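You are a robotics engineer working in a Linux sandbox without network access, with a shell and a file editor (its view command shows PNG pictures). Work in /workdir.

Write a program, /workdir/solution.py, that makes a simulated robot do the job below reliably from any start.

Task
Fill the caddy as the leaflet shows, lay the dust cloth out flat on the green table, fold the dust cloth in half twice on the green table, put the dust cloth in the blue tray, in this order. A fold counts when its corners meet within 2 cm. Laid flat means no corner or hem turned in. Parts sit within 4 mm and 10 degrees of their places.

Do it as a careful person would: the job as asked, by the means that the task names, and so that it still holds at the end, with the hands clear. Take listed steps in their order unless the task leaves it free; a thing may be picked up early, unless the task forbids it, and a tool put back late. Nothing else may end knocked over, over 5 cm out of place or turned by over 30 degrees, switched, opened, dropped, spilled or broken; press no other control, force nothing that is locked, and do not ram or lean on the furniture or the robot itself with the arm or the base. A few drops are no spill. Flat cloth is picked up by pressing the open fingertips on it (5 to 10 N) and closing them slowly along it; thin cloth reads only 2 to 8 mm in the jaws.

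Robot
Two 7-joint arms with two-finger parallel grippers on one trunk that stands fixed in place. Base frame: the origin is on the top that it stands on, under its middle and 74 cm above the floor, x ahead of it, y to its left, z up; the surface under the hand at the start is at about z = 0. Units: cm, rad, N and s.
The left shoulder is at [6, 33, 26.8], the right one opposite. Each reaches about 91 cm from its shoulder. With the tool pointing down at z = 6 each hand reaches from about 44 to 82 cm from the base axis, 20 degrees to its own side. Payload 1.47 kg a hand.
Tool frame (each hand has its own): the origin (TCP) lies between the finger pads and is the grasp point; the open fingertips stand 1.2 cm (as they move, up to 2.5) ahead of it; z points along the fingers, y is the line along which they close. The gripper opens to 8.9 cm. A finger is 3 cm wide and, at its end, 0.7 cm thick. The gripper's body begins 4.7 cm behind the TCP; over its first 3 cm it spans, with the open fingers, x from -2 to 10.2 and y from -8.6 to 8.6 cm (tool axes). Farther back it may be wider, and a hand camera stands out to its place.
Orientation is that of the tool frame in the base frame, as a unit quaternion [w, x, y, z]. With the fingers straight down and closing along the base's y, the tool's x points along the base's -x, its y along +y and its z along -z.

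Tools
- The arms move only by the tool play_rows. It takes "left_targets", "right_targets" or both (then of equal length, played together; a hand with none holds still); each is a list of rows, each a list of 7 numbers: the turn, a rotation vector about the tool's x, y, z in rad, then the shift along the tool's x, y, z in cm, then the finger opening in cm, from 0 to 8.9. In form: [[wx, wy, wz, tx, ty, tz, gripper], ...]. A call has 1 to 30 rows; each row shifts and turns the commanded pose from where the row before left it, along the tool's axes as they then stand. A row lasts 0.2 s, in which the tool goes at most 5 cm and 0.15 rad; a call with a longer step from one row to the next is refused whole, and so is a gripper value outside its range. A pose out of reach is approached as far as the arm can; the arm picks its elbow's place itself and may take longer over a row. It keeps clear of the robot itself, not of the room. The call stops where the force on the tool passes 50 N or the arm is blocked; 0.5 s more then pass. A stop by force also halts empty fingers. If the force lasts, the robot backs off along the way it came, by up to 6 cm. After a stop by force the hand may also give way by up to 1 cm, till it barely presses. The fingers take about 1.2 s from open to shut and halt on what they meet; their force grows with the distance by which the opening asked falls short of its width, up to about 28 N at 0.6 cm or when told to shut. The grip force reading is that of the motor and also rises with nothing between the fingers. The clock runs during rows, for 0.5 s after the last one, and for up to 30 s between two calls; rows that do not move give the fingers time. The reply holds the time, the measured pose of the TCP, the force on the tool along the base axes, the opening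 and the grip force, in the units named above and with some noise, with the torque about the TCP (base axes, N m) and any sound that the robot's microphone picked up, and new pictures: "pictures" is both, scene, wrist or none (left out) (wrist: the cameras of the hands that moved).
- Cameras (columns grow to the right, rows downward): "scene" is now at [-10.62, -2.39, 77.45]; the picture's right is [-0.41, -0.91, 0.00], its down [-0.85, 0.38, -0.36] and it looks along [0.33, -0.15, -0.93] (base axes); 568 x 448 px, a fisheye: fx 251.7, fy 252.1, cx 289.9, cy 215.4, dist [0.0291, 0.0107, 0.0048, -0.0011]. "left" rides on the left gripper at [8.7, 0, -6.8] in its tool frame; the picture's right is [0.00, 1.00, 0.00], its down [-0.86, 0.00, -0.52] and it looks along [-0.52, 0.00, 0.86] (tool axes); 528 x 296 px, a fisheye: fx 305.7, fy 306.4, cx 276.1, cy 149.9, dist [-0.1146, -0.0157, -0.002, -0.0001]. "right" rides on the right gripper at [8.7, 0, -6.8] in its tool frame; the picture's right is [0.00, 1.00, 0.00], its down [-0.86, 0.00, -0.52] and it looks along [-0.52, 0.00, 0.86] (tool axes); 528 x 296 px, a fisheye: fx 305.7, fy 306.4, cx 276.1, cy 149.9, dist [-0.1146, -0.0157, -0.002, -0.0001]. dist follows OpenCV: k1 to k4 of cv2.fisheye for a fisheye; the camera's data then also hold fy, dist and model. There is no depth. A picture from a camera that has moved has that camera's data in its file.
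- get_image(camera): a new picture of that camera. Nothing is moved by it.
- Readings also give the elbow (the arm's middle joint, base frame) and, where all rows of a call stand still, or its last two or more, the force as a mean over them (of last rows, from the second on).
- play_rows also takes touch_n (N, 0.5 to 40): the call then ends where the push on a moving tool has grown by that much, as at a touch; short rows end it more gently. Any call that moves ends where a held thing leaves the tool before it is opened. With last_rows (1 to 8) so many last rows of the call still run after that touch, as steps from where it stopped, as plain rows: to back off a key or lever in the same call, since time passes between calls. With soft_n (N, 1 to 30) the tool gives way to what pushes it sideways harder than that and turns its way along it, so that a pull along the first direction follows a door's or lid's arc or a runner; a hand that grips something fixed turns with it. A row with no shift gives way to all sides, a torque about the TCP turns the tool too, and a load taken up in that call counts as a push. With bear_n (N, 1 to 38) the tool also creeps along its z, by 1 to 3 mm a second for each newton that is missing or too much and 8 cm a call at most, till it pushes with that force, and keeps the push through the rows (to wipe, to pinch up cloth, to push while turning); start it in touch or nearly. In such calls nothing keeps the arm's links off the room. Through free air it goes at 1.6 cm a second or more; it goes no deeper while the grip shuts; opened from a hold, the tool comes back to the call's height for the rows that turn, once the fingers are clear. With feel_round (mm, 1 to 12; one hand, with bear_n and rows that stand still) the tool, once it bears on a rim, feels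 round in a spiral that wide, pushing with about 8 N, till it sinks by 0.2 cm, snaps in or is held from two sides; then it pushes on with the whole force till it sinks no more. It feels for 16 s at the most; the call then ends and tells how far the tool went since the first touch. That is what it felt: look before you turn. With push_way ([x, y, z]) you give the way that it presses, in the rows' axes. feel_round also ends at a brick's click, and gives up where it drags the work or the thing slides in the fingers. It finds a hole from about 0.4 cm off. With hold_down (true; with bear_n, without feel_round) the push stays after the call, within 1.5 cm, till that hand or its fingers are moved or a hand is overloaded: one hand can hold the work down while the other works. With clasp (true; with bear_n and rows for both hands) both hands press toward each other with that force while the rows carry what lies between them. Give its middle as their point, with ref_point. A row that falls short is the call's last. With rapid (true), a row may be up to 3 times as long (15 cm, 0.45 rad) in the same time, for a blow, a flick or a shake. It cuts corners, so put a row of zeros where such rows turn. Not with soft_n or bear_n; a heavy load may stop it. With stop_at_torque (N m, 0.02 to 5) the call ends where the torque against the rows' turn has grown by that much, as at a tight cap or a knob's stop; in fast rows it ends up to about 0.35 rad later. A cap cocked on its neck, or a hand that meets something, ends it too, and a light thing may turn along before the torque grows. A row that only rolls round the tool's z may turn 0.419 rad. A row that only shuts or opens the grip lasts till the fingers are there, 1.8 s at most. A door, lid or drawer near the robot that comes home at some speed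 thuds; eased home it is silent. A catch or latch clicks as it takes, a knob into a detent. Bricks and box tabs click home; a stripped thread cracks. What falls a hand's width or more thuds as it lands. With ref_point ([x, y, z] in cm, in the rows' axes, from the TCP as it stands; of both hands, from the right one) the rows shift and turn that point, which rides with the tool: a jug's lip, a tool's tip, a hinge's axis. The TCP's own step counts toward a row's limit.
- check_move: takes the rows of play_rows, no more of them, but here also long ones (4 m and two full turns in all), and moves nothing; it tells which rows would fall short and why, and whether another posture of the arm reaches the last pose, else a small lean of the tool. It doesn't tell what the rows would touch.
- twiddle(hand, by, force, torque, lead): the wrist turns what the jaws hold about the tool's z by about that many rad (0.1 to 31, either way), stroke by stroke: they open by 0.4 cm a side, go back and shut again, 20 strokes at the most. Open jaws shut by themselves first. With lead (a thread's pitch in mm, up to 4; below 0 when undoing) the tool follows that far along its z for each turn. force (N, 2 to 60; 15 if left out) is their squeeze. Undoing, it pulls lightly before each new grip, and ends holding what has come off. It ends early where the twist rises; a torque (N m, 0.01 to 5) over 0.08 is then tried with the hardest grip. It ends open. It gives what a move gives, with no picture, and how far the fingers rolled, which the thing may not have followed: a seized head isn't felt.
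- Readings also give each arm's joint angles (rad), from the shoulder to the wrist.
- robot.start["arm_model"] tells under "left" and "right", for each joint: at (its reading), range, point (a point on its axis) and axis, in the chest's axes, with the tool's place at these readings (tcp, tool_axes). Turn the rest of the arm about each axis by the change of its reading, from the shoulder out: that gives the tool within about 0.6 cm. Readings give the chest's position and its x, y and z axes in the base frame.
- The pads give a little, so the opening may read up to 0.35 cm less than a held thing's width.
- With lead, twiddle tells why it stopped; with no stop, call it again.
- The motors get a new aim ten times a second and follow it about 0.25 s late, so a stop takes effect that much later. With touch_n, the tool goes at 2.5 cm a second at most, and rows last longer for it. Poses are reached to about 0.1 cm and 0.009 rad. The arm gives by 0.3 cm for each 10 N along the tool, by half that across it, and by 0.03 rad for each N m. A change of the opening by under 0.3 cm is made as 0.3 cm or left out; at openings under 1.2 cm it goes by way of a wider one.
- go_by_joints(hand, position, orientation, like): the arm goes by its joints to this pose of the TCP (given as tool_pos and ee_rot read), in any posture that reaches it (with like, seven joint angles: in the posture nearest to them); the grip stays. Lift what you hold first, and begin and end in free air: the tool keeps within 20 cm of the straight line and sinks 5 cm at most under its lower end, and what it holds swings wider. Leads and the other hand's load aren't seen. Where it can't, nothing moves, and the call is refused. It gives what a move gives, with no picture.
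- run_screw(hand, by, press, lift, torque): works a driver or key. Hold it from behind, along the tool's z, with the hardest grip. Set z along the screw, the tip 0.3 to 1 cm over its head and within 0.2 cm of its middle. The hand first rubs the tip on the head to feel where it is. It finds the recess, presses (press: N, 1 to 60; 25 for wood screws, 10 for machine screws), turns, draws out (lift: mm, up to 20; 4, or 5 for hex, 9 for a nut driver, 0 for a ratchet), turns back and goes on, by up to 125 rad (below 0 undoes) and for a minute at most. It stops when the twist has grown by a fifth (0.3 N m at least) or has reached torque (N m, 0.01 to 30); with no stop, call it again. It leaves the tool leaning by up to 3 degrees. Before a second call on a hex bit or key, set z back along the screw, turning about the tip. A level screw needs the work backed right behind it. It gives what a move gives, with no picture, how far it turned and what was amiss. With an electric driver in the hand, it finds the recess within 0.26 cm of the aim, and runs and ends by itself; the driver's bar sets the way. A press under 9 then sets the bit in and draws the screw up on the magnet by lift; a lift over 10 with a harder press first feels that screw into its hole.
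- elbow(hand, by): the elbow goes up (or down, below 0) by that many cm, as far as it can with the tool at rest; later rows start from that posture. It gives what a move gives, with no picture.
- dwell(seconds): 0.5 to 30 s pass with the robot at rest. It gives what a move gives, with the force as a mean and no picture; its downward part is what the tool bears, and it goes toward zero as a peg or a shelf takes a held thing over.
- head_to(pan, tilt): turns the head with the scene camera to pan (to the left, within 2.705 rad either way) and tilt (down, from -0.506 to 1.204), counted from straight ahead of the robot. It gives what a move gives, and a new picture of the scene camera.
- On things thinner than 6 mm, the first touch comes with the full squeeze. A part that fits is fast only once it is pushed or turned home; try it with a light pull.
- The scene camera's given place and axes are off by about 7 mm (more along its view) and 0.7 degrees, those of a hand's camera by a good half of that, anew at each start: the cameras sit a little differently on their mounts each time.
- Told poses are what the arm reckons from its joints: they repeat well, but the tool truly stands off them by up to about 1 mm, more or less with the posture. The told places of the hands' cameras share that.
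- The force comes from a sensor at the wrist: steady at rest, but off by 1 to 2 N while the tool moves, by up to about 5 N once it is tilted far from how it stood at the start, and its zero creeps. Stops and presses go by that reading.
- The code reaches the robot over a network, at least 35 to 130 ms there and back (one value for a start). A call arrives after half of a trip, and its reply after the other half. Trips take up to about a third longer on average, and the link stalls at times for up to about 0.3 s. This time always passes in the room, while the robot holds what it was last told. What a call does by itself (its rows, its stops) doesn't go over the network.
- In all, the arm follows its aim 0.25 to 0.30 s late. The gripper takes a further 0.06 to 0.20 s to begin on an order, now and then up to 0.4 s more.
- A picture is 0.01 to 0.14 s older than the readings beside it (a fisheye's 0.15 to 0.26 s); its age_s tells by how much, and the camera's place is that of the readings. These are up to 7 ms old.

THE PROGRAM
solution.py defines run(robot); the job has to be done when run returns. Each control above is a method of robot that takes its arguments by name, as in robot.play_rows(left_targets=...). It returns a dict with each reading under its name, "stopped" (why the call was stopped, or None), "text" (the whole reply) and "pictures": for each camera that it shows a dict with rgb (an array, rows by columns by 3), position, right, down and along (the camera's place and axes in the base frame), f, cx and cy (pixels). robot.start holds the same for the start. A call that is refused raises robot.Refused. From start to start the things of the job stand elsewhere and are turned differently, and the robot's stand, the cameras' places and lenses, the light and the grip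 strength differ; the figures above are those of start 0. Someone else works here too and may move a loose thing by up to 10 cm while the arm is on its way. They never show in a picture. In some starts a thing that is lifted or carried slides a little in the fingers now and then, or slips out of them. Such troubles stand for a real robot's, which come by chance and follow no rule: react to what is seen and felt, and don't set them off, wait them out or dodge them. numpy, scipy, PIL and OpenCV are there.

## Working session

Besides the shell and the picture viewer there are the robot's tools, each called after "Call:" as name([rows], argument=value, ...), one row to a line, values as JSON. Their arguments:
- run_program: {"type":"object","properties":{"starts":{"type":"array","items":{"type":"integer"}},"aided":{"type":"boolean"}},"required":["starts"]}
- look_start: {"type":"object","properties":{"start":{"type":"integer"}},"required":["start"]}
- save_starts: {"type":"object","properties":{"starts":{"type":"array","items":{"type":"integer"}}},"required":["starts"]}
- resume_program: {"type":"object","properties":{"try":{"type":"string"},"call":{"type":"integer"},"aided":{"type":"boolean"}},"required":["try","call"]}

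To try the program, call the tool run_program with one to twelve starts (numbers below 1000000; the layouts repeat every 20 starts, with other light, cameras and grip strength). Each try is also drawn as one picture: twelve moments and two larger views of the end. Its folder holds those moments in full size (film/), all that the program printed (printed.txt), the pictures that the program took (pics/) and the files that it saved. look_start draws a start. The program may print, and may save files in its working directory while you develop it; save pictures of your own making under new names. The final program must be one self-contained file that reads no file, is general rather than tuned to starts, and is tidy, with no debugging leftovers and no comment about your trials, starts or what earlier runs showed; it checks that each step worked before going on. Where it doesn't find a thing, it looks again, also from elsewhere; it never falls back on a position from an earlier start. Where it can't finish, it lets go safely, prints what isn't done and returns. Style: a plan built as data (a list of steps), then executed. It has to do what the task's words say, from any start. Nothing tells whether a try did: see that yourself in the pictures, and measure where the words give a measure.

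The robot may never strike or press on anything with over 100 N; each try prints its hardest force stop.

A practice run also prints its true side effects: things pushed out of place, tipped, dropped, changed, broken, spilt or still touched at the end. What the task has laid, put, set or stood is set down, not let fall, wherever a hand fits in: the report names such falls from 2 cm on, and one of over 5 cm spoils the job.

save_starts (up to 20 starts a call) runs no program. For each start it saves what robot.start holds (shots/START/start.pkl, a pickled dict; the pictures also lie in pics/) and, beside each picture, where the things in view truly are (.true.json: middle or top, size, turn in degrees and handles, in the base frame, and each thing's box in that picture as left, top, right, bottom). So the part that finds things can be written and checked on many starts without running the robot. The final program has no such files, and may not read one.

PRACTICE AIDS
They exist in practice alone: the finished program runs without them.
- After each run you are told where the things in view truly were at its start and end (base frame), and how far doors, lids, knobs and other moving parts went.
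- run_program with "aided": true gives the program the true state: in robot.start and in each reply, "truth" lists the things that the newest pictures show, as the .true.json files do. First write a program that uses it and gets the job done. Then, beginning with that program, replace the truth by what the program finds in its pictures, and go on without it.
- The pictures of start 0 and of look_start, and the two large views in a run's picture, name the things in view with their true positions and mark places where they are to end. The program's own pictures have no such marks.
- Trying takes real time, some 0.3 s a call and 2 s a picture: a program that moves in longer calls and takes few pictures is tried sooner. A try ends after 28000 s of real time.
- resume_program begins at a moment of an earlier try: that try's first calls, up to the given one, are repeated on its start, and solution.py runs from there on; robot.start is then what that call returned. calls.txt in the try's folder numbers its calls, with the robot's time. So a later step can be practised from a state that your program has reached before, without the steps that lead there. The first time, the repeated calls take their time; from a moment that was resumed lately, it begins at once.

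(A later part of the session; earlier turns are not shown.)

```bash
cd /workdir && cat src/f_cloth.py
```

```text
# ---------------------------------------------------------------- seeing the cloth

LONG, SHORT = 44.5, 31.0
HALO = 0.7  # by so much the cloth looks larger than it is


def cloth_cells(view, points, table):
    """At which of a table of points cloth is seen: warmer than the table, but neither wood nor a white arm."""
    rgb = cv2.GaussianBlur(view.colours(points), (0, 0), 0.8)
    (red, yellow), (table_red, table_yellow) = tints(rgb), table
    with np.errstate(invalid='ignore'):
        return (red - table_red > 0.12) & (np.abs(yellow - table_yellow - 0.02) < 0.13) & (rgb[..., 1] > 45)


def outline_of(cells, grid):
    """The outline of the largest patch of cells, counter-clockwise in steps of 2 mm, or None."""
    cells = cv2.morphologyEx(cells.astype(np.uint8), cv2.MORPH_CLOSE, np.ones((3, 3)))
    contours = cv2.findContours(cells, cv2.RETR_EXTERNAL, cv2.CHAIN_APPROX_NONE)[0]
    largest = max(contours, key=cv2.contourArea, default=None)
    if largest is None or cv2.contourArea(largest) * grid.cell ** 2 < 12:
        return None
    points = largest[:, 0, ::-1] * grid.cell + grid.origin
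    if cv2.contourArea(points.astype(np.float32), oriented=True) < 0:
        points = points[::-1]
    points = gaussian_filter1d(points, 1.0, axis=0, mode='wrap')
    along = np.concatenate([[0], np.cumsum(norm(np.diff(points, axis=0)))])
    return np.stack([np.interp(np.arange(0, along[-1], 0.2), along, points[:, i]) for i in (0, 1)], 1)


def tips_of(outline):
    """The points that stick out of an outline: (how much like a corner, place, outward heading), best first."""
    def wedge(reach):
        back, ahead = np.roll(outline, reach, 0) - outline, np.roll(outline, -reach, 0) - outline
        return np.degrees(np.arctan2(cross(ahead, back), (ahead * back).sum(1))) % 360, back, ahead

    angles = np.array([wedge(reach)[0] for reach in (6, 12, 20)])
    _, back, ahead = wedge(15)
    sharpness = angles.mean(0)
    tips = []
    for i in np.flatnonzero(sharpness < 140):
        if sharpness[i] <= np.take(sharpness, range(i - 10, i + 11), mode='wrap').min():
            likeness = 1 - np.abs(angles[:, i] - (98, 90, 88)).mean() / 45
            tips.append((likeness, outline[i], heading(-back[i] / norm(back[i]) - ahead[i] / norm(ahead[i]))))
    return sorted(tips, key=lambda tip: -tip[0])


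def area(outline):
    return cv2.contourArea(outline.astype(np.float32))


def farthest(outline, way):
    return outline[np.argmax(outline @ unit(way))]


class Sheet:
    """The rectangle that an outline comes nearest to.  Its way is the heading of the sides that run outward."""

    def __init__(self, outline):
        self.outline = outline
        self.way = nearest(cv2.minAreaRect(outline.astype(np.float32))[2], 0, 90)
        for _ in range(2):
            local = np.stack([outline @ unit(self.way), outline @ unit(self.way + 90)], 1)
            low, high = local.min(0), local.max(0)
            side = np.argmin(np.hstack([local - low, high - local]), 1)
            slopes = [np.polyfit(local[side == i, 1 - i % 2], local[side == i, i % 2], 1)[0] * (1 if i % 2 else -1)
                      for i in range(4) if np.sum(side == i) > 10]
            self.way += math.degrees(np.median(slopes))
        local = np.stack([outline @ unit(self.way), outline @ unit(self.way + 90)], 1)
        near, right, far, left = (np.median(local[side == i, i % 2]) if np.any(side == i) else 0 for i in range(4))
        self.middle = unit(self.way) * (near + far) / 2 + unit(self.way + 90) * (right + left) / 2
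        self.depth, self.width = far - near - HALO, left - right - HALO
        outside = np.max(np.hstack([(near, right) - local, local - (far, left)]), 1)
        self.flaw = np.abs(outside).max()

    def point(self, out, across):
        return self.middle + unit(self.way) * out + unit(self.way + 90) * across

    def measures(self, depth, width, slack, flaw):
        return abs(self.depth - depth) < slack and abs(self.width - width) < slack and self.flaw < flaw


# ---------------------------------------------------------------- handling the cloth

PINCH_OPENING, PINCH_INSET = 5.6, 3.6


class Cloth:
    """Looking at the cloth, pinching it and dragging it."""

    def __init__(self, arms, caddy, tray):
        self.arms, self.caddy, self.tray = arms, caddy, tray
        self.outward = {LEFT: 0.0, RIGHT: 0.0}
        self.table_tints = {}

    @property
    def edge(self):
        return self.tray.far_edge

    @property
    def centre(self):
        """The y of the middle of the free part of the table."""
        return float(np.clip(self.tray.where[1] - TRAY_HALF[0] - LONG / 2 - 2, -5, 0))

    def outline(self, camera, grid, z=0.3):
        x, y = np.moveaxis(grid.xy, -1, 0)
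        on_table = (x > 6) & (x < self.edge - 0.6) & (y < self.tray.left_edge - 2)
        view = self.arms.look(camera)
        if camera not in self.table_tints:
            self.table_tints[camera] = table_tint(view)
        return outline_of(cloth_cells(view, grid.points(z), self.table_tints[camera]) & on_table, grid)

    def overview(self):
        outline = self.outline('scene', Grid(6, 60, -52, 48, 0.25))
        if outline is None:
            raise Trouble('the cloth is not in view')
        return outline

    def from_above(self, hand, xy, z, height=0.3):
        """The outline as a hand's camera shows it from above a place."""
        self.arms.go(self.arms.raised(14, hand), {hand: pose((max(xy[0] - z / 10, 28), xy[1]), z, 180, (21, 0))},
                     opening={hand: WIDE_OPEN}, rest=1)
        outline = self.outline(hand, Grid.around(xy, min(0.8 * z, 32), 0.12), height)
        if outline is None:
            raise Trouble('the cloth is not where it was')
        return outline

    def aside(self, *hands):
        self.arms.go(self.arms.raised(20, *hands), {hand: ASIDE[hand] for hand in hands})

    def room(self, p):
        """The least gap between a pinching hand and the things on the table."""
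        points = to_base(p, hand_outline(PINCH_OPENING))
        return min(self.caddy.room(points), gap_to_box(points, self.tray.where, TRAY_HALF, TRAY_TOP).min())

    def pinch_pose(self, hand, tip, outward, later=None):
        """The pose for pinching a tip along its heading; with later, one that can then be turned to that heading."""
        xy = tip - unit(outward) * PINCH_INSET
        middle = azimuth(hand, xy) + 180

        def strain(p):
            turned = 0 if later is None else abs(p[3] + nearest(later - outward, 0) - 180)
            return max(abs(p[3] - middle), turned) + 200 * (self.room(p) < 1)

        return min((pose(xy, 3.2, nearest(outward + turn, middle)) for turn in (-90, 90)), key=strain)

    def can_pinch(self, hand, tip, outward):
        p = self.pinch_pose(hand, tip, outward)
        return 21 < norm(p[:2] - SHOULDER[hand]) < 69 and norm(p[:2]) > 17 and self.room(p) > 1

    def holds(self, hand):
        return self.arms.opening[hand] == 0 and self.arms.width(hand) > 0.08

    def squeeze(self, poses):
        """Press open fingers on the cloth and close them slowly; whether all of them then hold it."""
        arms = self.arms
        arms.go({hand: at_height(p, 9) for hand, p in poses.items()}, {hand: at_height(p, 5) for hand, p in poses.items()})
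        arms.move(poses, step=0.5, touch_n=6)
        openings = [PINCH_OPENING] * 2 + list(np.linspace(PINCH_OPENING, 0, 7))
        arms.opening.update({hand: 0 for hand in poses})
        arms.play({hand: [[0] * 6 + [float(opening)] for opening in openings] for hand in poses}, bear_n=7)
        return all(map(self.holds, poses))

    def pinch_tip(self, hand, tip, outward, later=None):
        """Look closely at a tip of the cloth and pinch it; False if it is gone or won't be caught."""
        arms = self.arms
        for _ in range(2):
            hover = at_height(self.pinch_pose(hand, tip, outward, later), 13)
            arms.go(arms.raised(13, hand), {hand: at_height(hover, np.clip(arms.pose(hand)[2], 13, 20))}, {hand: hover},
                    opening={hand: PINCH_OPENING}, rest=1)
            outline = self.outline(hand, Grid.around(tip, 14, 0.12))
            if outline is None or norm(outline - tip).min() > 3:
                return False
            tips = [t for t in tips_of(outline) if norm(t[1] - tip) < 4.5 and abs(nearest(t[2] - outward, 0)) < 60]
            if tips:
                _, tip, outward = max(tips, key=lambda t: t[0] - norm(t[1] - tip) / 4)
            else:
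                tip = farthest(outline[norm(outline - tip) < 3.5], outward)
            low = self.pinch_pose(hand, tip, outward, later)
            self.outward[hand] = outward - low[3]
            if self.squeeze({hand: low}):
                return True
            self.let_go(hand)
        return False

    def let_go(self, *hands):
        self.arms.fingers({hand: PINCH_OPENING for hand in hands})
        self.arms.move(self.arms.raised(14, *hands))

    def drag(self, starts, goals, yaws):
        """Press the closed fingers of both hands on the cloth and slide it over the table."""
        arms = self.arms

        def at(places, z):
            return {hand: upright(hand, places[hand], z, yaws[hand]) for hand in SIDE}

        arms.go(arms.raised(12, LEFT, RIGHT), at(starts, 10), at(starts, 2.4), opening={LEFT: 0, RIGHT: 0})
        arms.move(at(starts, 0.6), step=0.5, touch_n=4)
        arms.move(opening={LEFT: 0, RIGHT: 0}, rest=3, bear_n=4)
        pressed = {hand: to_base(arms.pose(hand), UP * -2.6)[2] for hand in SIDE}
        arms.move({hand: upright(hand, goals[hand], pressed[hand], yaws[hand]) for hand in SIDE}, step=0.6, bear_n=4)
        arms.go(arms.raised(5, LEFT, RIGHT), arms.raised(14, LEFT, RIGHT), step=2.5)

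    def take_up(self):
        """Pinch the cloth by some tip, or else anywhere; gives the hand that holds it."""
        for attempt in range(6):
            middle = self.overview().mean(0)
            hand = RIGHT if middle[1] < 5 else LEFT
            self.aside(OTHER[hand])
            outline = self.from_above(hand, middle, 30)
            tips = [tip[1:] for tip in tips_of(outline) if self.can_pinch(hand, *tip[1:])]
            if tips and attempt < 3:
                caught = self.pinch_tip(hand, *tips[attempt % len(tips)])
            else:
                self.arms.fingers({hand: PINCH_OPENING})
                caught = self.squeeze({hand: upright(hand, outline.mean(0), 0.6, 180 + 40 * (attempt % 3 - 1))})
            if caught:
                return hand
            self.let_go(hand)
            self.aside(hand)
        raise Trouble('the cloth could not be pinched')

    def set_down(self):
        """Put down what the hands still hold of the cloth, on the free part of the table, and take them aside."""
        arms = self.arms
        arms.fingers(dict(arms.opening), rest=3)
        holder = next((hand for hand in (RIGHT, LEFT) if self.holds(hand)), None)
        for hand in SIDE:
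            if hand != holder:
                self.let_go(hand)
                self.aside(hand)
        if holder is not None:
            over = easy_pose(holder, (34, -12), 48)
            arms.move(arms.raised(30, holder), {holder: over}, {holder: at_height(over, 7)}, step=3)
            self.let_go(holder)
            self.aside(holder)

    def make_room(self):
        """Get the cloth off the tray, if it has fallen there, and slide the tray aside."""
        self.set_down()
        for _ in range(3):
            self.tray.locate()
            self.aside(LEFT)
            outline = np.insert(self.overview(), 2, 0, axis=1)
            if gap_to_box(outline, self.tray.where, TRAY_HALF, TRAY_TOP).min() > -0.5:
                self.tray.slide_aside()
                self.aside(LEFT)
                return
            self.take_up()
            self.set_down()
        raise Trouble('the cloth could not be got off the tray')
```

```bash
cd /workdir && cat src/g_spread.py
```

```text
# ---------------------------------------------------------------- laying the cloth flat

DIAGONAL_SPAN, EDGE_SPAN, DIP = 52.0, 38.5, 7.0


def lowest_change(high, low, xy, way):
    """The ray to the lowest point that the cloth comes to between two level views of a place, or None."""
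    def upright_plane(places):
        return np.concatenate([xy + places[..., 1:] * unit(way + 90), places[..., :1]], -1)

    grid = Grid(-2, 36, -17, 17, 0.15)
    gain = np.median((high.rgb + 1) / (low.rgb + 1))
    old, new = (np.minimum(np.nan_to_num(view.colours(upright_plane(grid.xy))) * factor, 235 * min(gain, 1))
                for view, factor in ((high, 1), (low, gain)))
    old, new = (cv2.GaussianBlur(colours, (0, 0), 1.0) for colours in (old, new))
    outline = outline_of((norm(new - old) > 0.2 * high.rgb.mean()) & (redness(new) > -10), grid)
    if outline is None:
        return None
    return low.place, upright_plane(outline[outline[:, 0] < outline[:, 0].min() + 0.3].mean(0)) - low.place


class Spreader:
    """Finds the corners of the cloth by letting it hang, and lays it out by those of a long edge."""

    def __init__(self, cloth):
        self.cloth, self.arms = cloth, cloth.arms
        self.span, self.outward = None, 90

    def apart(self, x, z, span=None):
        """Both hands with their corners pointing outward, as far as the wrists allow."""
        poses = {}
        for hand, side in SIDE.items():
            xy = (x, self.cloth.centre + side * (span or self.span - 1) / 2)
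            tip, middle = self.cloth.outward[hand], azimuth(hand, xy) + 180
            yaw = 180 + side * 90 if tip is None else nearest(side * self.outward - tip, 180)
            poses[hand] = upright(hand, xy, z, np.clip(yaw, middle - 135, middle + 135))
        return poses

    def stretch(self, x, z, outward, least, most):
        """Hold the cloth up between the hands and draw them apart till it is taut; False if one of them loses it."""
        arms = self.arms
        self.outward = outward
        if arms.move(arms.raised(16, LEFT, RIGHT), self.apart(x, z, least), step=3, rest=1):
            arms.move(self.apart(x, z, most), step=0.5, touch_n=2.5)
            self.span = norm((arms.pose(LEFT) - arms.pose(RIGHT))[:2])
            return all(map(self.cloth.holds, SIDE))
        return False

    def find_lowest(self, hand, plumb):
        """The lowest point of the hanging cloth, seen from two sides as it is let down and lifted again, or None."""
        arms, holder = self.arms, OTHER[hand]
        heights, rays = [arms.pose(holder), shifted(arms.pose(holder), z=-DIP)], []
        for way, order in ((180 + SIDE[hand] * 45, 1), (180 + SIDE[hand] * 95, -1)):
            arms.go({hand: pose(plumb - unit(way) * 18, 23, way, unit(way) * 52)}, opening={hand: WIDE_OPEN}, rest=2)
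            views = [arms.look(hand)]
            arms.go({holder: heights[::order][1]}, step=1.5, rest=3)
            views.append(arms.look(hand))
            rays.append(lowest_change(*views[::order], plumb, way))
        if None in rays:
            return None
        tip, miss = meeting_point(rays)
        return tip + UP * DIP if miss < 1.2 and norm(tip[:2] - plumb) < 15 else None

    def catch_lowest(self, holder, top):
        """Let the cloth hang from one hand; the other takes its lowest point, which is a corner, by its faces."""
        arms, cloth, hand = self.arms, self.cloth, OTHER[holder]
        plumb, side = np.array([cloth.edge - 15, cloth.centre]), SIDE[hand]
        out = azimuth(holder, plumb)
        arms.go(arms.raised(30, holder))
        for twist, turn in ((70, 80), (35, 80), (100, 60), (55, 55), (85, 80), (20, 70)):
            arms.go({holder: fingertips(plumb, top, out + 180 + side * twist, unit(out) * 55)}, step=3.5)
            tip = self.find_lowest(hand, plumb)
            if not cloth.holds(holder):
                break
            if tip is None:
                continue
            lift = min(19 - tip[2], 66 - top)
            top += lift
            if lift < -10:
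                continue
            way = 180 + side * turn
            grip = pose(tip[:2] + unit(way) * 0.5, max(tip[2] + lift + 2.6, 14), way, unit(way) * 80)
            arms.go({hand: shifted(grip, unit(way) * -13), holder: shifted(arms.pose(holder), z=lift)}, step=3)
            arms.go({hand: grip}, step=2)
            arms.fingers({hand: 0})
            if cloth.holds(hand):
                cloth.outward[hand] = None
                arms.go({hand: shifted(grip, (0, side * 8), 4),
                         holder: shifted(at_height(arms.pose(holder), grip[2] + 14), (0, -side * 10))}, step=3)
                return
            arms.go({hand: shifted(grip, unit(way) * -14)}, opening={hand: WIDE_OPEN})
        raise Trouble('the hanging corner of the cloth could not be caught')

    def change_over(self, newest):
        """Laid down by its diagonal, the cloth shows its other two corners; one hand changes over to one of them.

        Gives the hand that keeps its corner.
        """
        arms, cloth = self.arms, self.cloth
        arms.go(self.apart(22, 28), self.apart(19, 25), step=2, rest=3)
        arms.go(self.apart(26, 19), self.apart(cloth.edge - 5, 4), step=2, rest=1)
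        choices = [(likeness + 0.2 * (keeper == newest) - abs(norm(tip - arms.pose(keeper)[:2]) - 40) / 10, keeper, tip, outward)
                   for likeness, tip, outward in tips_of(cloth.overview()) for keeper in SIDE
                   if tip[0] < cloth.edge - 16 and abs(norm(tip - arms.pose(keeper)[:2]) - 40) < 6]
        if not choices:
            cloth.let_go(OTHER[newest])
            return newest
        _, keeper, tip, outward = max(choices, key=lambda choice: choice[0])
        hand = OTHER[keeper]
        cloth.let_go(hand)
        arms.go({keeper: shifted(arms.pose(keeper), (-2, -SIDE[keeper] * 5), 1)}, step=2)
        cloth.pinch_tip(hand, tip, outward, SIDE[hand] * 135)
        return keeper

    def take_long_edge(self):
        """Pass the cloth from corner to corner till the hands hold its diagonal, and from that get to a long edge."""
        arms, cloth = self.arms, self.cloth
        holder = cloth.take_up()
        for attempt in range(6):
            self.catch_lowest(holder, 66 if attempt else 62)
            holder = OTHER[holder]
            if attempt and self.stretch(34, 28, 90, 34, DIAGONAL_SPAN) and self.span > DIAGONAL_SPAN - 4:
                holder = self.change_over(holder)
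                if cloth.holds(OTHER[holder]) and self.stretch(40, 32, 135, 28, 46) and abs(self.span - EDGE_SPAN - 1) < 5:
                    return
            if cloth.holds(OTHER[holder]):
                arms.go(self.apart(34, 28, 25), step=3)
            if not cloth.holds(holder):
                break
            cloth.let_go(OTHER[holder])
            cloth.aside(OTHER[holder])
        raise Trouble('the hands did not get to the ends of a long edge')

    def lay_inward(self):
        """Draw the hanging cloth in over the table's edge, which smooths its free corners."""
        edge = self.cloth.edge
        self.arms.go(self.apart(edge + 6, 32), self.apart(edge + 6, 9), step=3, rest=2)
        self.arms.go(self.apart(edge - 4, 5.5), self.apart(edge - 26, 2.5), self.apart(edge - 30, 0.6), step=2)
        self.cloth.let_go(LEFT, RIGHT)

    def lay_outward(self):
        """Take the cloth by its far corners and lay it anew; let go beyond the table's edge, they fall open."""
        arms, cloth = self.arms, self.cloth
        cloth.aside(LEFT, RIGHT)
        outline = cloth.overview()
        if area(outline) < 0.72 * LONG * SHORT or abs(norm(farthest(outline, 45) - farthest(outline, -45)) - LONG) > 4:
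            raise Trouble('the cloth has not come open')
        for hand, side in SIDE.items():
            if not any(cloth.pinch_tip(hand, farthest(cloth.overview(), side * 45), side * 45) for _ in range(2)):
                raise Trouble('a far corner of the cloth could not be pinched')
        if not self.stretch(40, 32, 45, 28, 46) or abs(self.span - EDGE_SPAN) > 4.5:
            raise Trouble('the hands do not hold a long edge of the cloth')
        arms.go(self.apart(18, 32.5), step=3, rest=4)
        arms.go(self.apart(20, 28.5), self.apart(28, 21.5), self.apart(46, 4.5), self.apart(cloth.edge + 2.5, 1.4), step=2)
        cloth.let_go(LEFT, RIGHT)

    def smooth(self):
        """Drag the cloth in by its near corners till it lies square and wholly on the table."""
        cloth = self.cloth
        self.arms.go(self.arms.raised(14, RIGHT), {RIGHT: pose((44, -34), 26, 180)})
        outline = cloth.from_above(LEFT, (cloth.edge - 16, cloth.centre), 47)
        starts = {hand: farthest(outline, side * 135) - unit(side * 135) * 3.2 for hand, side in SIDE.items()}
        span = norm(starts[LEFT] - starts[RIGHT])
        goals = {hand: (cloth.edge - SHORT, cloth.centre + side * (span / 2 + 0.1)) for hand, side in SIDE.items()}
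        self.arms.go({LEFT: upright(LEFT, starts[LEFT], 16, 135)})
        cloth.drag(starts, goals, {LEFT: 135, RIGHT: 225})

    def is_flat(self):
        cloth = self.cloth
        cloth.aside(RIGHT)
        return Sheet(cloth.from_above(LEFT, (cloth.edge - 17, cloth.centre), 47)).measures(SHORT, LONG, 1.0, 0.9)

    def lay_flat(self):
        self.take_long_edge()
        self.lay_inward()
        for _ in range(3):
            self.lay_outward()
            self.smooth()
            if self.is_flat():
                return
        raise Trouble('the cloth does not lie flat')
```

```bash
cd /workdir && cat src/h_fold.py src/i_plan.py src/e_tray.py
```

```text
# ---------------------------------------------------------------- folding and stowing the cloth
# A path lists, for the lower fingertips of both hands: how far along, height, pitch and opening.

FIRST_FOLD = [(14, 18, -20, 0), (-3, 2.5, -35, 0), (-5, 1, -38, 0)]
FIRST_RELEASE = [(-8.6, 1.4, -38, 4), (-12.5, 8, -30, 4)]
UNDER_THE_EDGE = [(3.2, 1, 35, 7), (3.2, -2.6, 37, 7), (0.3, -2.6, 40, 7)]
GRIP_TWO_LAYERS = [(0.3, 0.2, 40, 4), (0, 0.4, 40, 2.5), (0, 0.4, 40, 0)]
GRIP_FOUR_LAYERS = [(0.2, 0.7, 40, 4), (-1, 0.85, 40, 2.5), (-1, 0.85, 40, 0)]
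SECOND_FOLD = [(5, 6.3, -35, 0), (0, 1.6, -35, 0)]
SECOND_RELEASE = [(-2, 1.7, -35, 2.5), (-6, 3, -22, 2.5), (-6, 10, -10, 2.5)]
INTO_THE_TRAY = [(-3, 18.5, 25, 0), (-3, 14, 25, 0), (5, 11.5, 25, 0), (11.5, 6, 28, 0), (15.5, 2.5, 30, 0)]
TRAY_RELEASE = [(17, 2.3, 35, 2.5), (19.5, 2.5, 18, 2.5), (20.5, 6, 10, 2.5), (20.5, 14, 0, 2.5)]
OVERHANG, GRIP_SPAN, DRAWN_OUT = 2.0, 17.9, 61.5


class Folder:
    """Folds the flat cloth with both hands and carries it to the tray."""

    def __init__(self, cloth):
        self.cloth, self.arms, self.tray = cloth, cloth.arms, cloth.tray
        self.sheet = None

    def along(self, path, origin, way, span=GRIP_SPAN):
        return [(side_by_side(origin + unit(way) * out, z, way, span, pitch, opening), opening)
                for out, z, pitch, opening in path]

    def inspect(self, xy, z, depth, width, slack, flaw, height=0.4):
        """Measure the cloth from above; it has to be a rectangle of this size."""
        self.cloth.aside(RIGHT)
        self.sheet = Sheet(self.cloth.from_above(LEFT, xy, z, height))
        if not self.sheet.measures(depth, width, slack, flaw):
            raise Trouble('the edges of the cloth do not meet')

    def fold_once(self):
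        """Pinch the cloth at both ends of its middle line, lift it so that it hangs doubled, and lay it down."""
        arms, cloth = self.arms, self.cloth
        self.inspect((cloth.edge - 17, cloth.centre), 47, SHORT, LONG, 1.0, 0.9, 0.2)
        span = self.sheet.depth - 3.6
        pinches = side_by_side(self.sheet.middle, 0.6, self.sheet.way - 90, span)
        arms.go({LEFT: at_height(pinches[LEFT], 16)}, {hand: at_height(p, 14) for hand, p in pinches.items()},
                opening={LEFT: PINCH_OPENING, RIGHT: PINCH_OPENING})
        if not cloth.squeeze(pinches):
            raise Trouble('the middle of the cloth could not be pinched')
        origin = np.array([cloth.edge - 1.5 - SHORT / 2, 0])
        arms.go(arms.raised(20, LEFT, RIGHT), side_by_side(origin + (0, -26), 22.5, -90, span, -20), step=2.5, rest=4)
        arms.go(*self.along(FIRST_FOLD, origin, -90, span), step=2, rest=1)
        arms.move(*self.along(FIRST_RELEASE, origin, -90, span), step=0.8)
        self.inspect(origin + (0, -4), 28, SHORT, LONG / 2 + 0.2, 0.9, 1.2)

    def drag_to_edge(self):
        """Slide the folded cloth till its far end stands a little over the edge, where fingers can get under it."""
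        sheet, cloth = self.sheet, self.cloth
        starts = {hand: sheet.point(sheet.depth / 2 - 6, side * GRIP_SPAN / 2) for hand, side in SIDE.items()}
        goals = {hand: (cloth.edge + OVERHANG - 6, side * GRIP_SPAN / 2) for hand, side in SIDE.items()}
        self.arms.go({LEFT: upright(LEFT, starts[LEFT] + (0, 4), 16, 270)}, {RIGHT: upright(RIGHT, starts[RIGHT] - (0, 8), 14, 270)})
        cloth.drag(starts, goals, {LEFT: 270, RIGHT: 270})

    def grip_at_edge(self, path, least):
        arms, origin = self.arms, np.array([self.cloth.edge, 0])
        arms.go(side_by_side(origin + (2, 0), 8, 0, GRIP_SPAN, 30, 7), opening={LEFT: 7, RIGHT: 7})
        arms.move(*self.along(UNDER_THE_EDGE, origin, 0), step=1, touch_n=8)
        arms.move(*self.along(path, origin, 0), step=0.6, rest=2)
        if min(arms.width(LEFT), arms.width(RIGHT)) < least:
            raise Trouble('the fingers did not get all the layers of the cloth')

    def near_end(self):
        """The middle of the near end of the half that lies on the table, and its outward heading."""
        corners = {}
        for hand, side in SIDE.items():
            outline = self.cloth.outline(hand, Grid(DRAWN_OUT - 36, DRAWN_OUT - 21, -18, 18, 0.1))
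            if outline is None:
                raise Trouble('the near end of the cloth is not in view')
            corners[hand] = farthest(outline, side * 135)
        if abs(norm(corners[LEFT] - corners[RIGHT]) - LONG / 2) > 2:
            raise Trouble('the near end of the cloth is out of shape')
        return (corners[LEFT] + corners[RIGHT]) / 2, heading(corners[LEFT] - corners[RIGHT]) - 90

    def fold_again(self):
        """Grip the far end by its faces, draw the cloth out straight, and bring that end over onto the near one."""
        arms, edge = self.arms, self.cloth.edge
        self.drag_to_edge()
        self.grip_at_edge(GRIP_TWO_LAYERS, 0.25)
        arms.go(*self.along([(edge + 3, 3, 25, 0), (DRAWN_OUT, 4, 10, 0), (DRAWN_OUT - 10.5, 11.5, 0, 0)], np.zeros(2), 0),
                step=1.5, rest=1)
        near, way = self.near_end()
        origin = near + unit(way) * (SHORT - (DRAWN_OUT - near[0]))
        arms.go(*self.along(SECOND_FOLD, origin, way), step=1.5)
        arms.move(*self.along(SECOND_RELEASE, origin, way), step=0.6)
        self.inspect(near + (SHORT / 4, 0), 24, SHORT / 2 + 0.1, LONG / 2 + 0.2, 1.0, 1.3, 0.8)

    def stow(self):
        """Bring the tray up to the folded cloth, carry the cloth over by its fold and trail it in over the wall."""
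        arms, tray = self.arms, self.tray
        self.drag_to_edge()
        self.cloth.aside(RIGHT)
        tray.slide_to_packet()
        arms.go({LEFT: pose((48, 16), 20, 270), RIGHT: pose((48, -16), 20, 270)})
        self.grip_at_edge(GRIP_FOUR_LAYERS, 0.35)
        way = nearest(tray.where[3], 90, 180) - 180
        wall = tray.where[:2] - unit(way) * (TRAY_HALF[0] - TRAY_WALL)
        turning = [((self.cloth.edge - 2, 0), 6, 0, 35), ((46, 0), 20, 0, 25), ((40, 8), 20, -30, 25), ((36, 18), 20, -60, 25),
                   (wall + unit(way) * 8, 19, way, 25)]
        arms.go(*[side_by_side(xy, z, heading_there, GRIP_SPAN, pitch) for xy, z, heading_there, pitch in turning], step=2.5)
        arms.go(*self.along(INTO_THE_TRAY, wall, way), step=1.5)
        arms.move(*self.along(TRAY_RELEASE, wall, way), step=0.8)
        self.inspect(tray.where[:2], 26, LONG / 2 + 0.2, SHORT / 2 + 0.1, 1.2, 1.6, 1.2)
        outline = np.insert(self.sheet.outline, 2, 0, axis=1)
        if gap_to_box(outline, tray.where, TRAY_HALF, TRAY_TOP).max() > 0:
            raise Trouble('the cloth is not wholly in the tray')


# ---------------------------------------------------------------- the plan

FRESH_STARTS = 8


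def plan(arms, caddy, tray, cloth):
    """The steps of the job: what is to be done, how, and the step to go back to if it does not come off."""
    spreader, folder = Spreader(cloth), Folder(cloth)
    again = 'make room for the cloth'
    return [
        ('measure the caddy', caddy.calibrate, None),
        *[(f'put the {name} in the caddy', lambda name=name: caddy.stow(name), None) for name in PARTS],
        ('take the right hand aside', lambda: cloth.aside(RIGHT), None),
        ('measure the tray and the table', tray.measure, None),
        (again, cloth.make_room, again),
        ('lay the cloth flat', spreader.lay_flat, again),
        ('fold the cloth in half', folder.fold_once, again),
        ('fold the cloth in half again', folder.fold_again, again),
        ('put the cloth in the tray', folder.stow, again),
        ('slide the tray back to its place', tray.slide_home, None),
        ('take the hands clear', lambda: cloth.aside(LEFT, RIGHT), None),
    ]


def run(robot):
    arms = Arms(robot)
    caddy, tray = Caddy(arms), Tray(arms)
    cloth = Cloth(arms, caddy, tray)
    steps = plan(arms, caddy, tray, cloth)
    names = [name for name, _, _ in steps]
    index, fresh_starts = 0, FRESH_STARTS
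    while index < len(steps):
        name, action, back_to = steps[index]
        try:
            action()
            index += 1
        except (Trouble, robot.Refused) as trouble:
            print(f'Could not {name}: {trouble}.')
            if back_to is None or fresh_starts == 0:
                print('Not done:', '; '.join(names[index:]))
                return
            index, fresh_starts = names.index(back_to), fresh_starts - 1
    print('The job is done.')

# ---------------------------------------------------------------- the tray

TRAY_HALF, TRAY_TOP, TRAY_FLOOR, TRAY_WALL = np.array([12.0, 15.5]), 3.5, 0.4, 0.5
ASIDE = {LEFT: pose((30, 42), 30, 195), RIGHT: pose((30, -48), 32, 155)}


def tray_shape(camera):
    return box_edges(camera, TRAY_HALF, TRAY_TOP)


def tray_pattern(u, v):
    outside = np.maximum(np.abs(u) - TRAY_HALF[0], np.abs(v) - TRAY_HALF[1])
    return np.where((outside < 2.5) & (outside > -2.5), (outside < 0) * 1.0, np.nan)


def tints(rgb):
    """How red and how yellow each colour is, whatever its brightness."""
    logs = np.log(rgb + 6)
    return logs[..., 0] - logs[..., 1], logs[..., 1] - logs[..., 2]


def table_tint(view):
    """The tints of the table, which is the greenest large surface that isn't blue or yellow."""
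    rgb = view.colours(Grid(8, 48, -45, 40, 0.5).points(0))
    red, yellow = tints(rgb)
    plain = (rgb[..., 1] > 50) & (yellow > 0) & (yellow < 0.4)
    if plain.sum() < 50:
        raise Trouble('the table is not in view')
    green = plain & (red < np.percentile(red[plain], 12) + 0.06)
    return np.median(red[green]), np.median(yellow[green])


def table_edge(view, start, way, tray):
    """How far the table reaches along a way from the points of a line on it."""
    steps = np.arange(0, 26, 0.1)
    points = start[:, None] + steps[:, None] * way
    slopes = gaussian_filter1d(np.log(view.colours(points) + 6), 2, axis=1, order=1)
    slopes[gap_to_box(points, tray, TRAY_HALF + 3, TRAY_TOP) < 0] = np.nan
    slopes = np.ma.median(np.ma.masked_invalid(slopes), 0).filled(0)
    change = norm(slopes - slopes.mean(1, keepdims=True)) + 0.1 * np.abs(slopes.mean(1))
    return start[0] @ way + steps[np.argmax(change > 0.5 * change.max()):][:8][
        np.argmax(change[np.argmax(change > 0.5 * change.max()):][:8])]


class Tray:
    """The left hand slides the tray out of the way to make room for the cloth, and back."""

    def __init__(self, arms):
        self.arms = arms
        self.where = self.home = None
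        self.far_edge = self.left_edge = None

    def search(self, views):
        likeness, where = best_place(views, Grid(10, 56, -25, 50, 0.5), TRAY_TOP - 1, blueness, tray_pattern, 23, range(0, 180, 3))
        return where if likeness > 0.55 else None

    def locate(self):
        """Find the tray from above, trying one place after another."""
        spots = [(27, 12), (30, 28), (30, -4)]
        for xy in spots if self.where is None else [self.where[:2] - (5, 0)] + spots:
            self.arms.rise(LEFT, 20)
            self.arms.go({LEFT: pose((max(xy[0], 27), xy[1]), 38, 180, (22, 0))}, rest=1)
            view = self.arms.look(LEFT)
            rough = self.search([view])
            if rough is not None:
                where, (share,), _ = fit_shape([view], tray_shape, blueness, rough, (5, 5, 0, 20, 0, 0), (1.5, 0.8, 0.5))
                if share > 0.3:
                    self.where = where
                    return view
        raise Trouble('the tray was not found')

    def calibrate(self):
        """See the tray from three sides, which shows how the camera sits on the hand, and find the table's edges."""
        for _ in range(3):
            views = [self.locate()]
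            for turn in (-70, 0, 70):
                yaw = 175 + turn
                self.arms.go({LEFT: pose(np.maximum(self.where[:2], (29, -99)) - unit(yaw) * 2, 34, yaw, unit(yaw) * -12)}, rest=1)
                views.append(self.arms.look(LEFT))
            where, shares, mount = fit_shape(views, tray_shape, blueness, self.where, (5, 5, 0, 20, 0, 0),
                                             (1.3, 0.8, 0.5, 0.3), np.zeros(6))
            if min(shares) > 0.4:
                self.where = self.home = where
                self.arms.mount[LEFT] = mount
                return
        raise Trouble('the tray could not be measured')

    def find_edges(self):
        self.arms.go({LEFT: pose((44, 22), 36, 180, (24, 0))}, rest=1)
        view = self.arms.look(LEFT)
        self.far_edge = table_edge(view, np.linspace((40, -10, 0), (40, 36, 0), 46), np.array([1, 0, 0]), self.where)
        self.left_edge = table_edge(view, np.linspace((20, 34, 0), (self.far_edge - 1, 34, 0), 40), np.array([0, 1, 0]), self.where)

    def slide(self, goal):
        """Slide the tray by its right wall, by way of the middle of the table, clear of the arm's foot."""
        arms = self.arms
        for _ in range(5):
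            self.locate()
            yaw = nearest(self.where[3], goal[3], 180)
            if norm((self.where - goal)[:2]) < 1.5 and abs(yaw - goal[3]) < 4:
                return
            start = pose(self.where, 0, yaw)
            lane = self.lane()
            path = [goal] if abs((start - goal)[1]) < 4 else [pose((lane, start[1]), 0, 90), pose((lane, goal[1]), 0, 90), goal]
            wall = pose(to_base(start, (TRAY_WALL / 2 - TRAY_HALF[0], 0, 0)), TRAY_TOP + 0.4, yaw + 90)
            arms.go({LEFT: at_height(wall, 10)}, opening={LEFT: 3.0})
            if arms.move({LEFT: wall}, step=0.5, touch_n=6):
                arms.fingers({LEFT: 0})
                if arms.width(LEFT) > 0.1:
                    arms.move(*[{LEFT: carried(wall, start, p)} for p in path], step=0.5, touch_n=14)
                arms.fingers({LEFT: 3.0})
            arms.rise(LEFT, 12)
            self.where = goal
        raise Trouble('the tray could not be moved')

    def measure(self):
        self.arms.reading = self.arms.robot.head_to(pan=0, tilt=1.05)
        self.calibrate()
        self.find_edges()

    def lane(self):
        return min(33.0, self.far_edge - 16.0)

    def slide_aside(self):
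        self.slide(pose((self.lane(), min(self.left_edge - 10, 42)), 0, 90))

    def slide_to_packet(self):
        self.slide(pose((self.lane(), 26.5), 0, 90))

    def slide_home(self):
        self.slide(pose(self.home, 0, nearest(self.home[3], 90, 180)))
```

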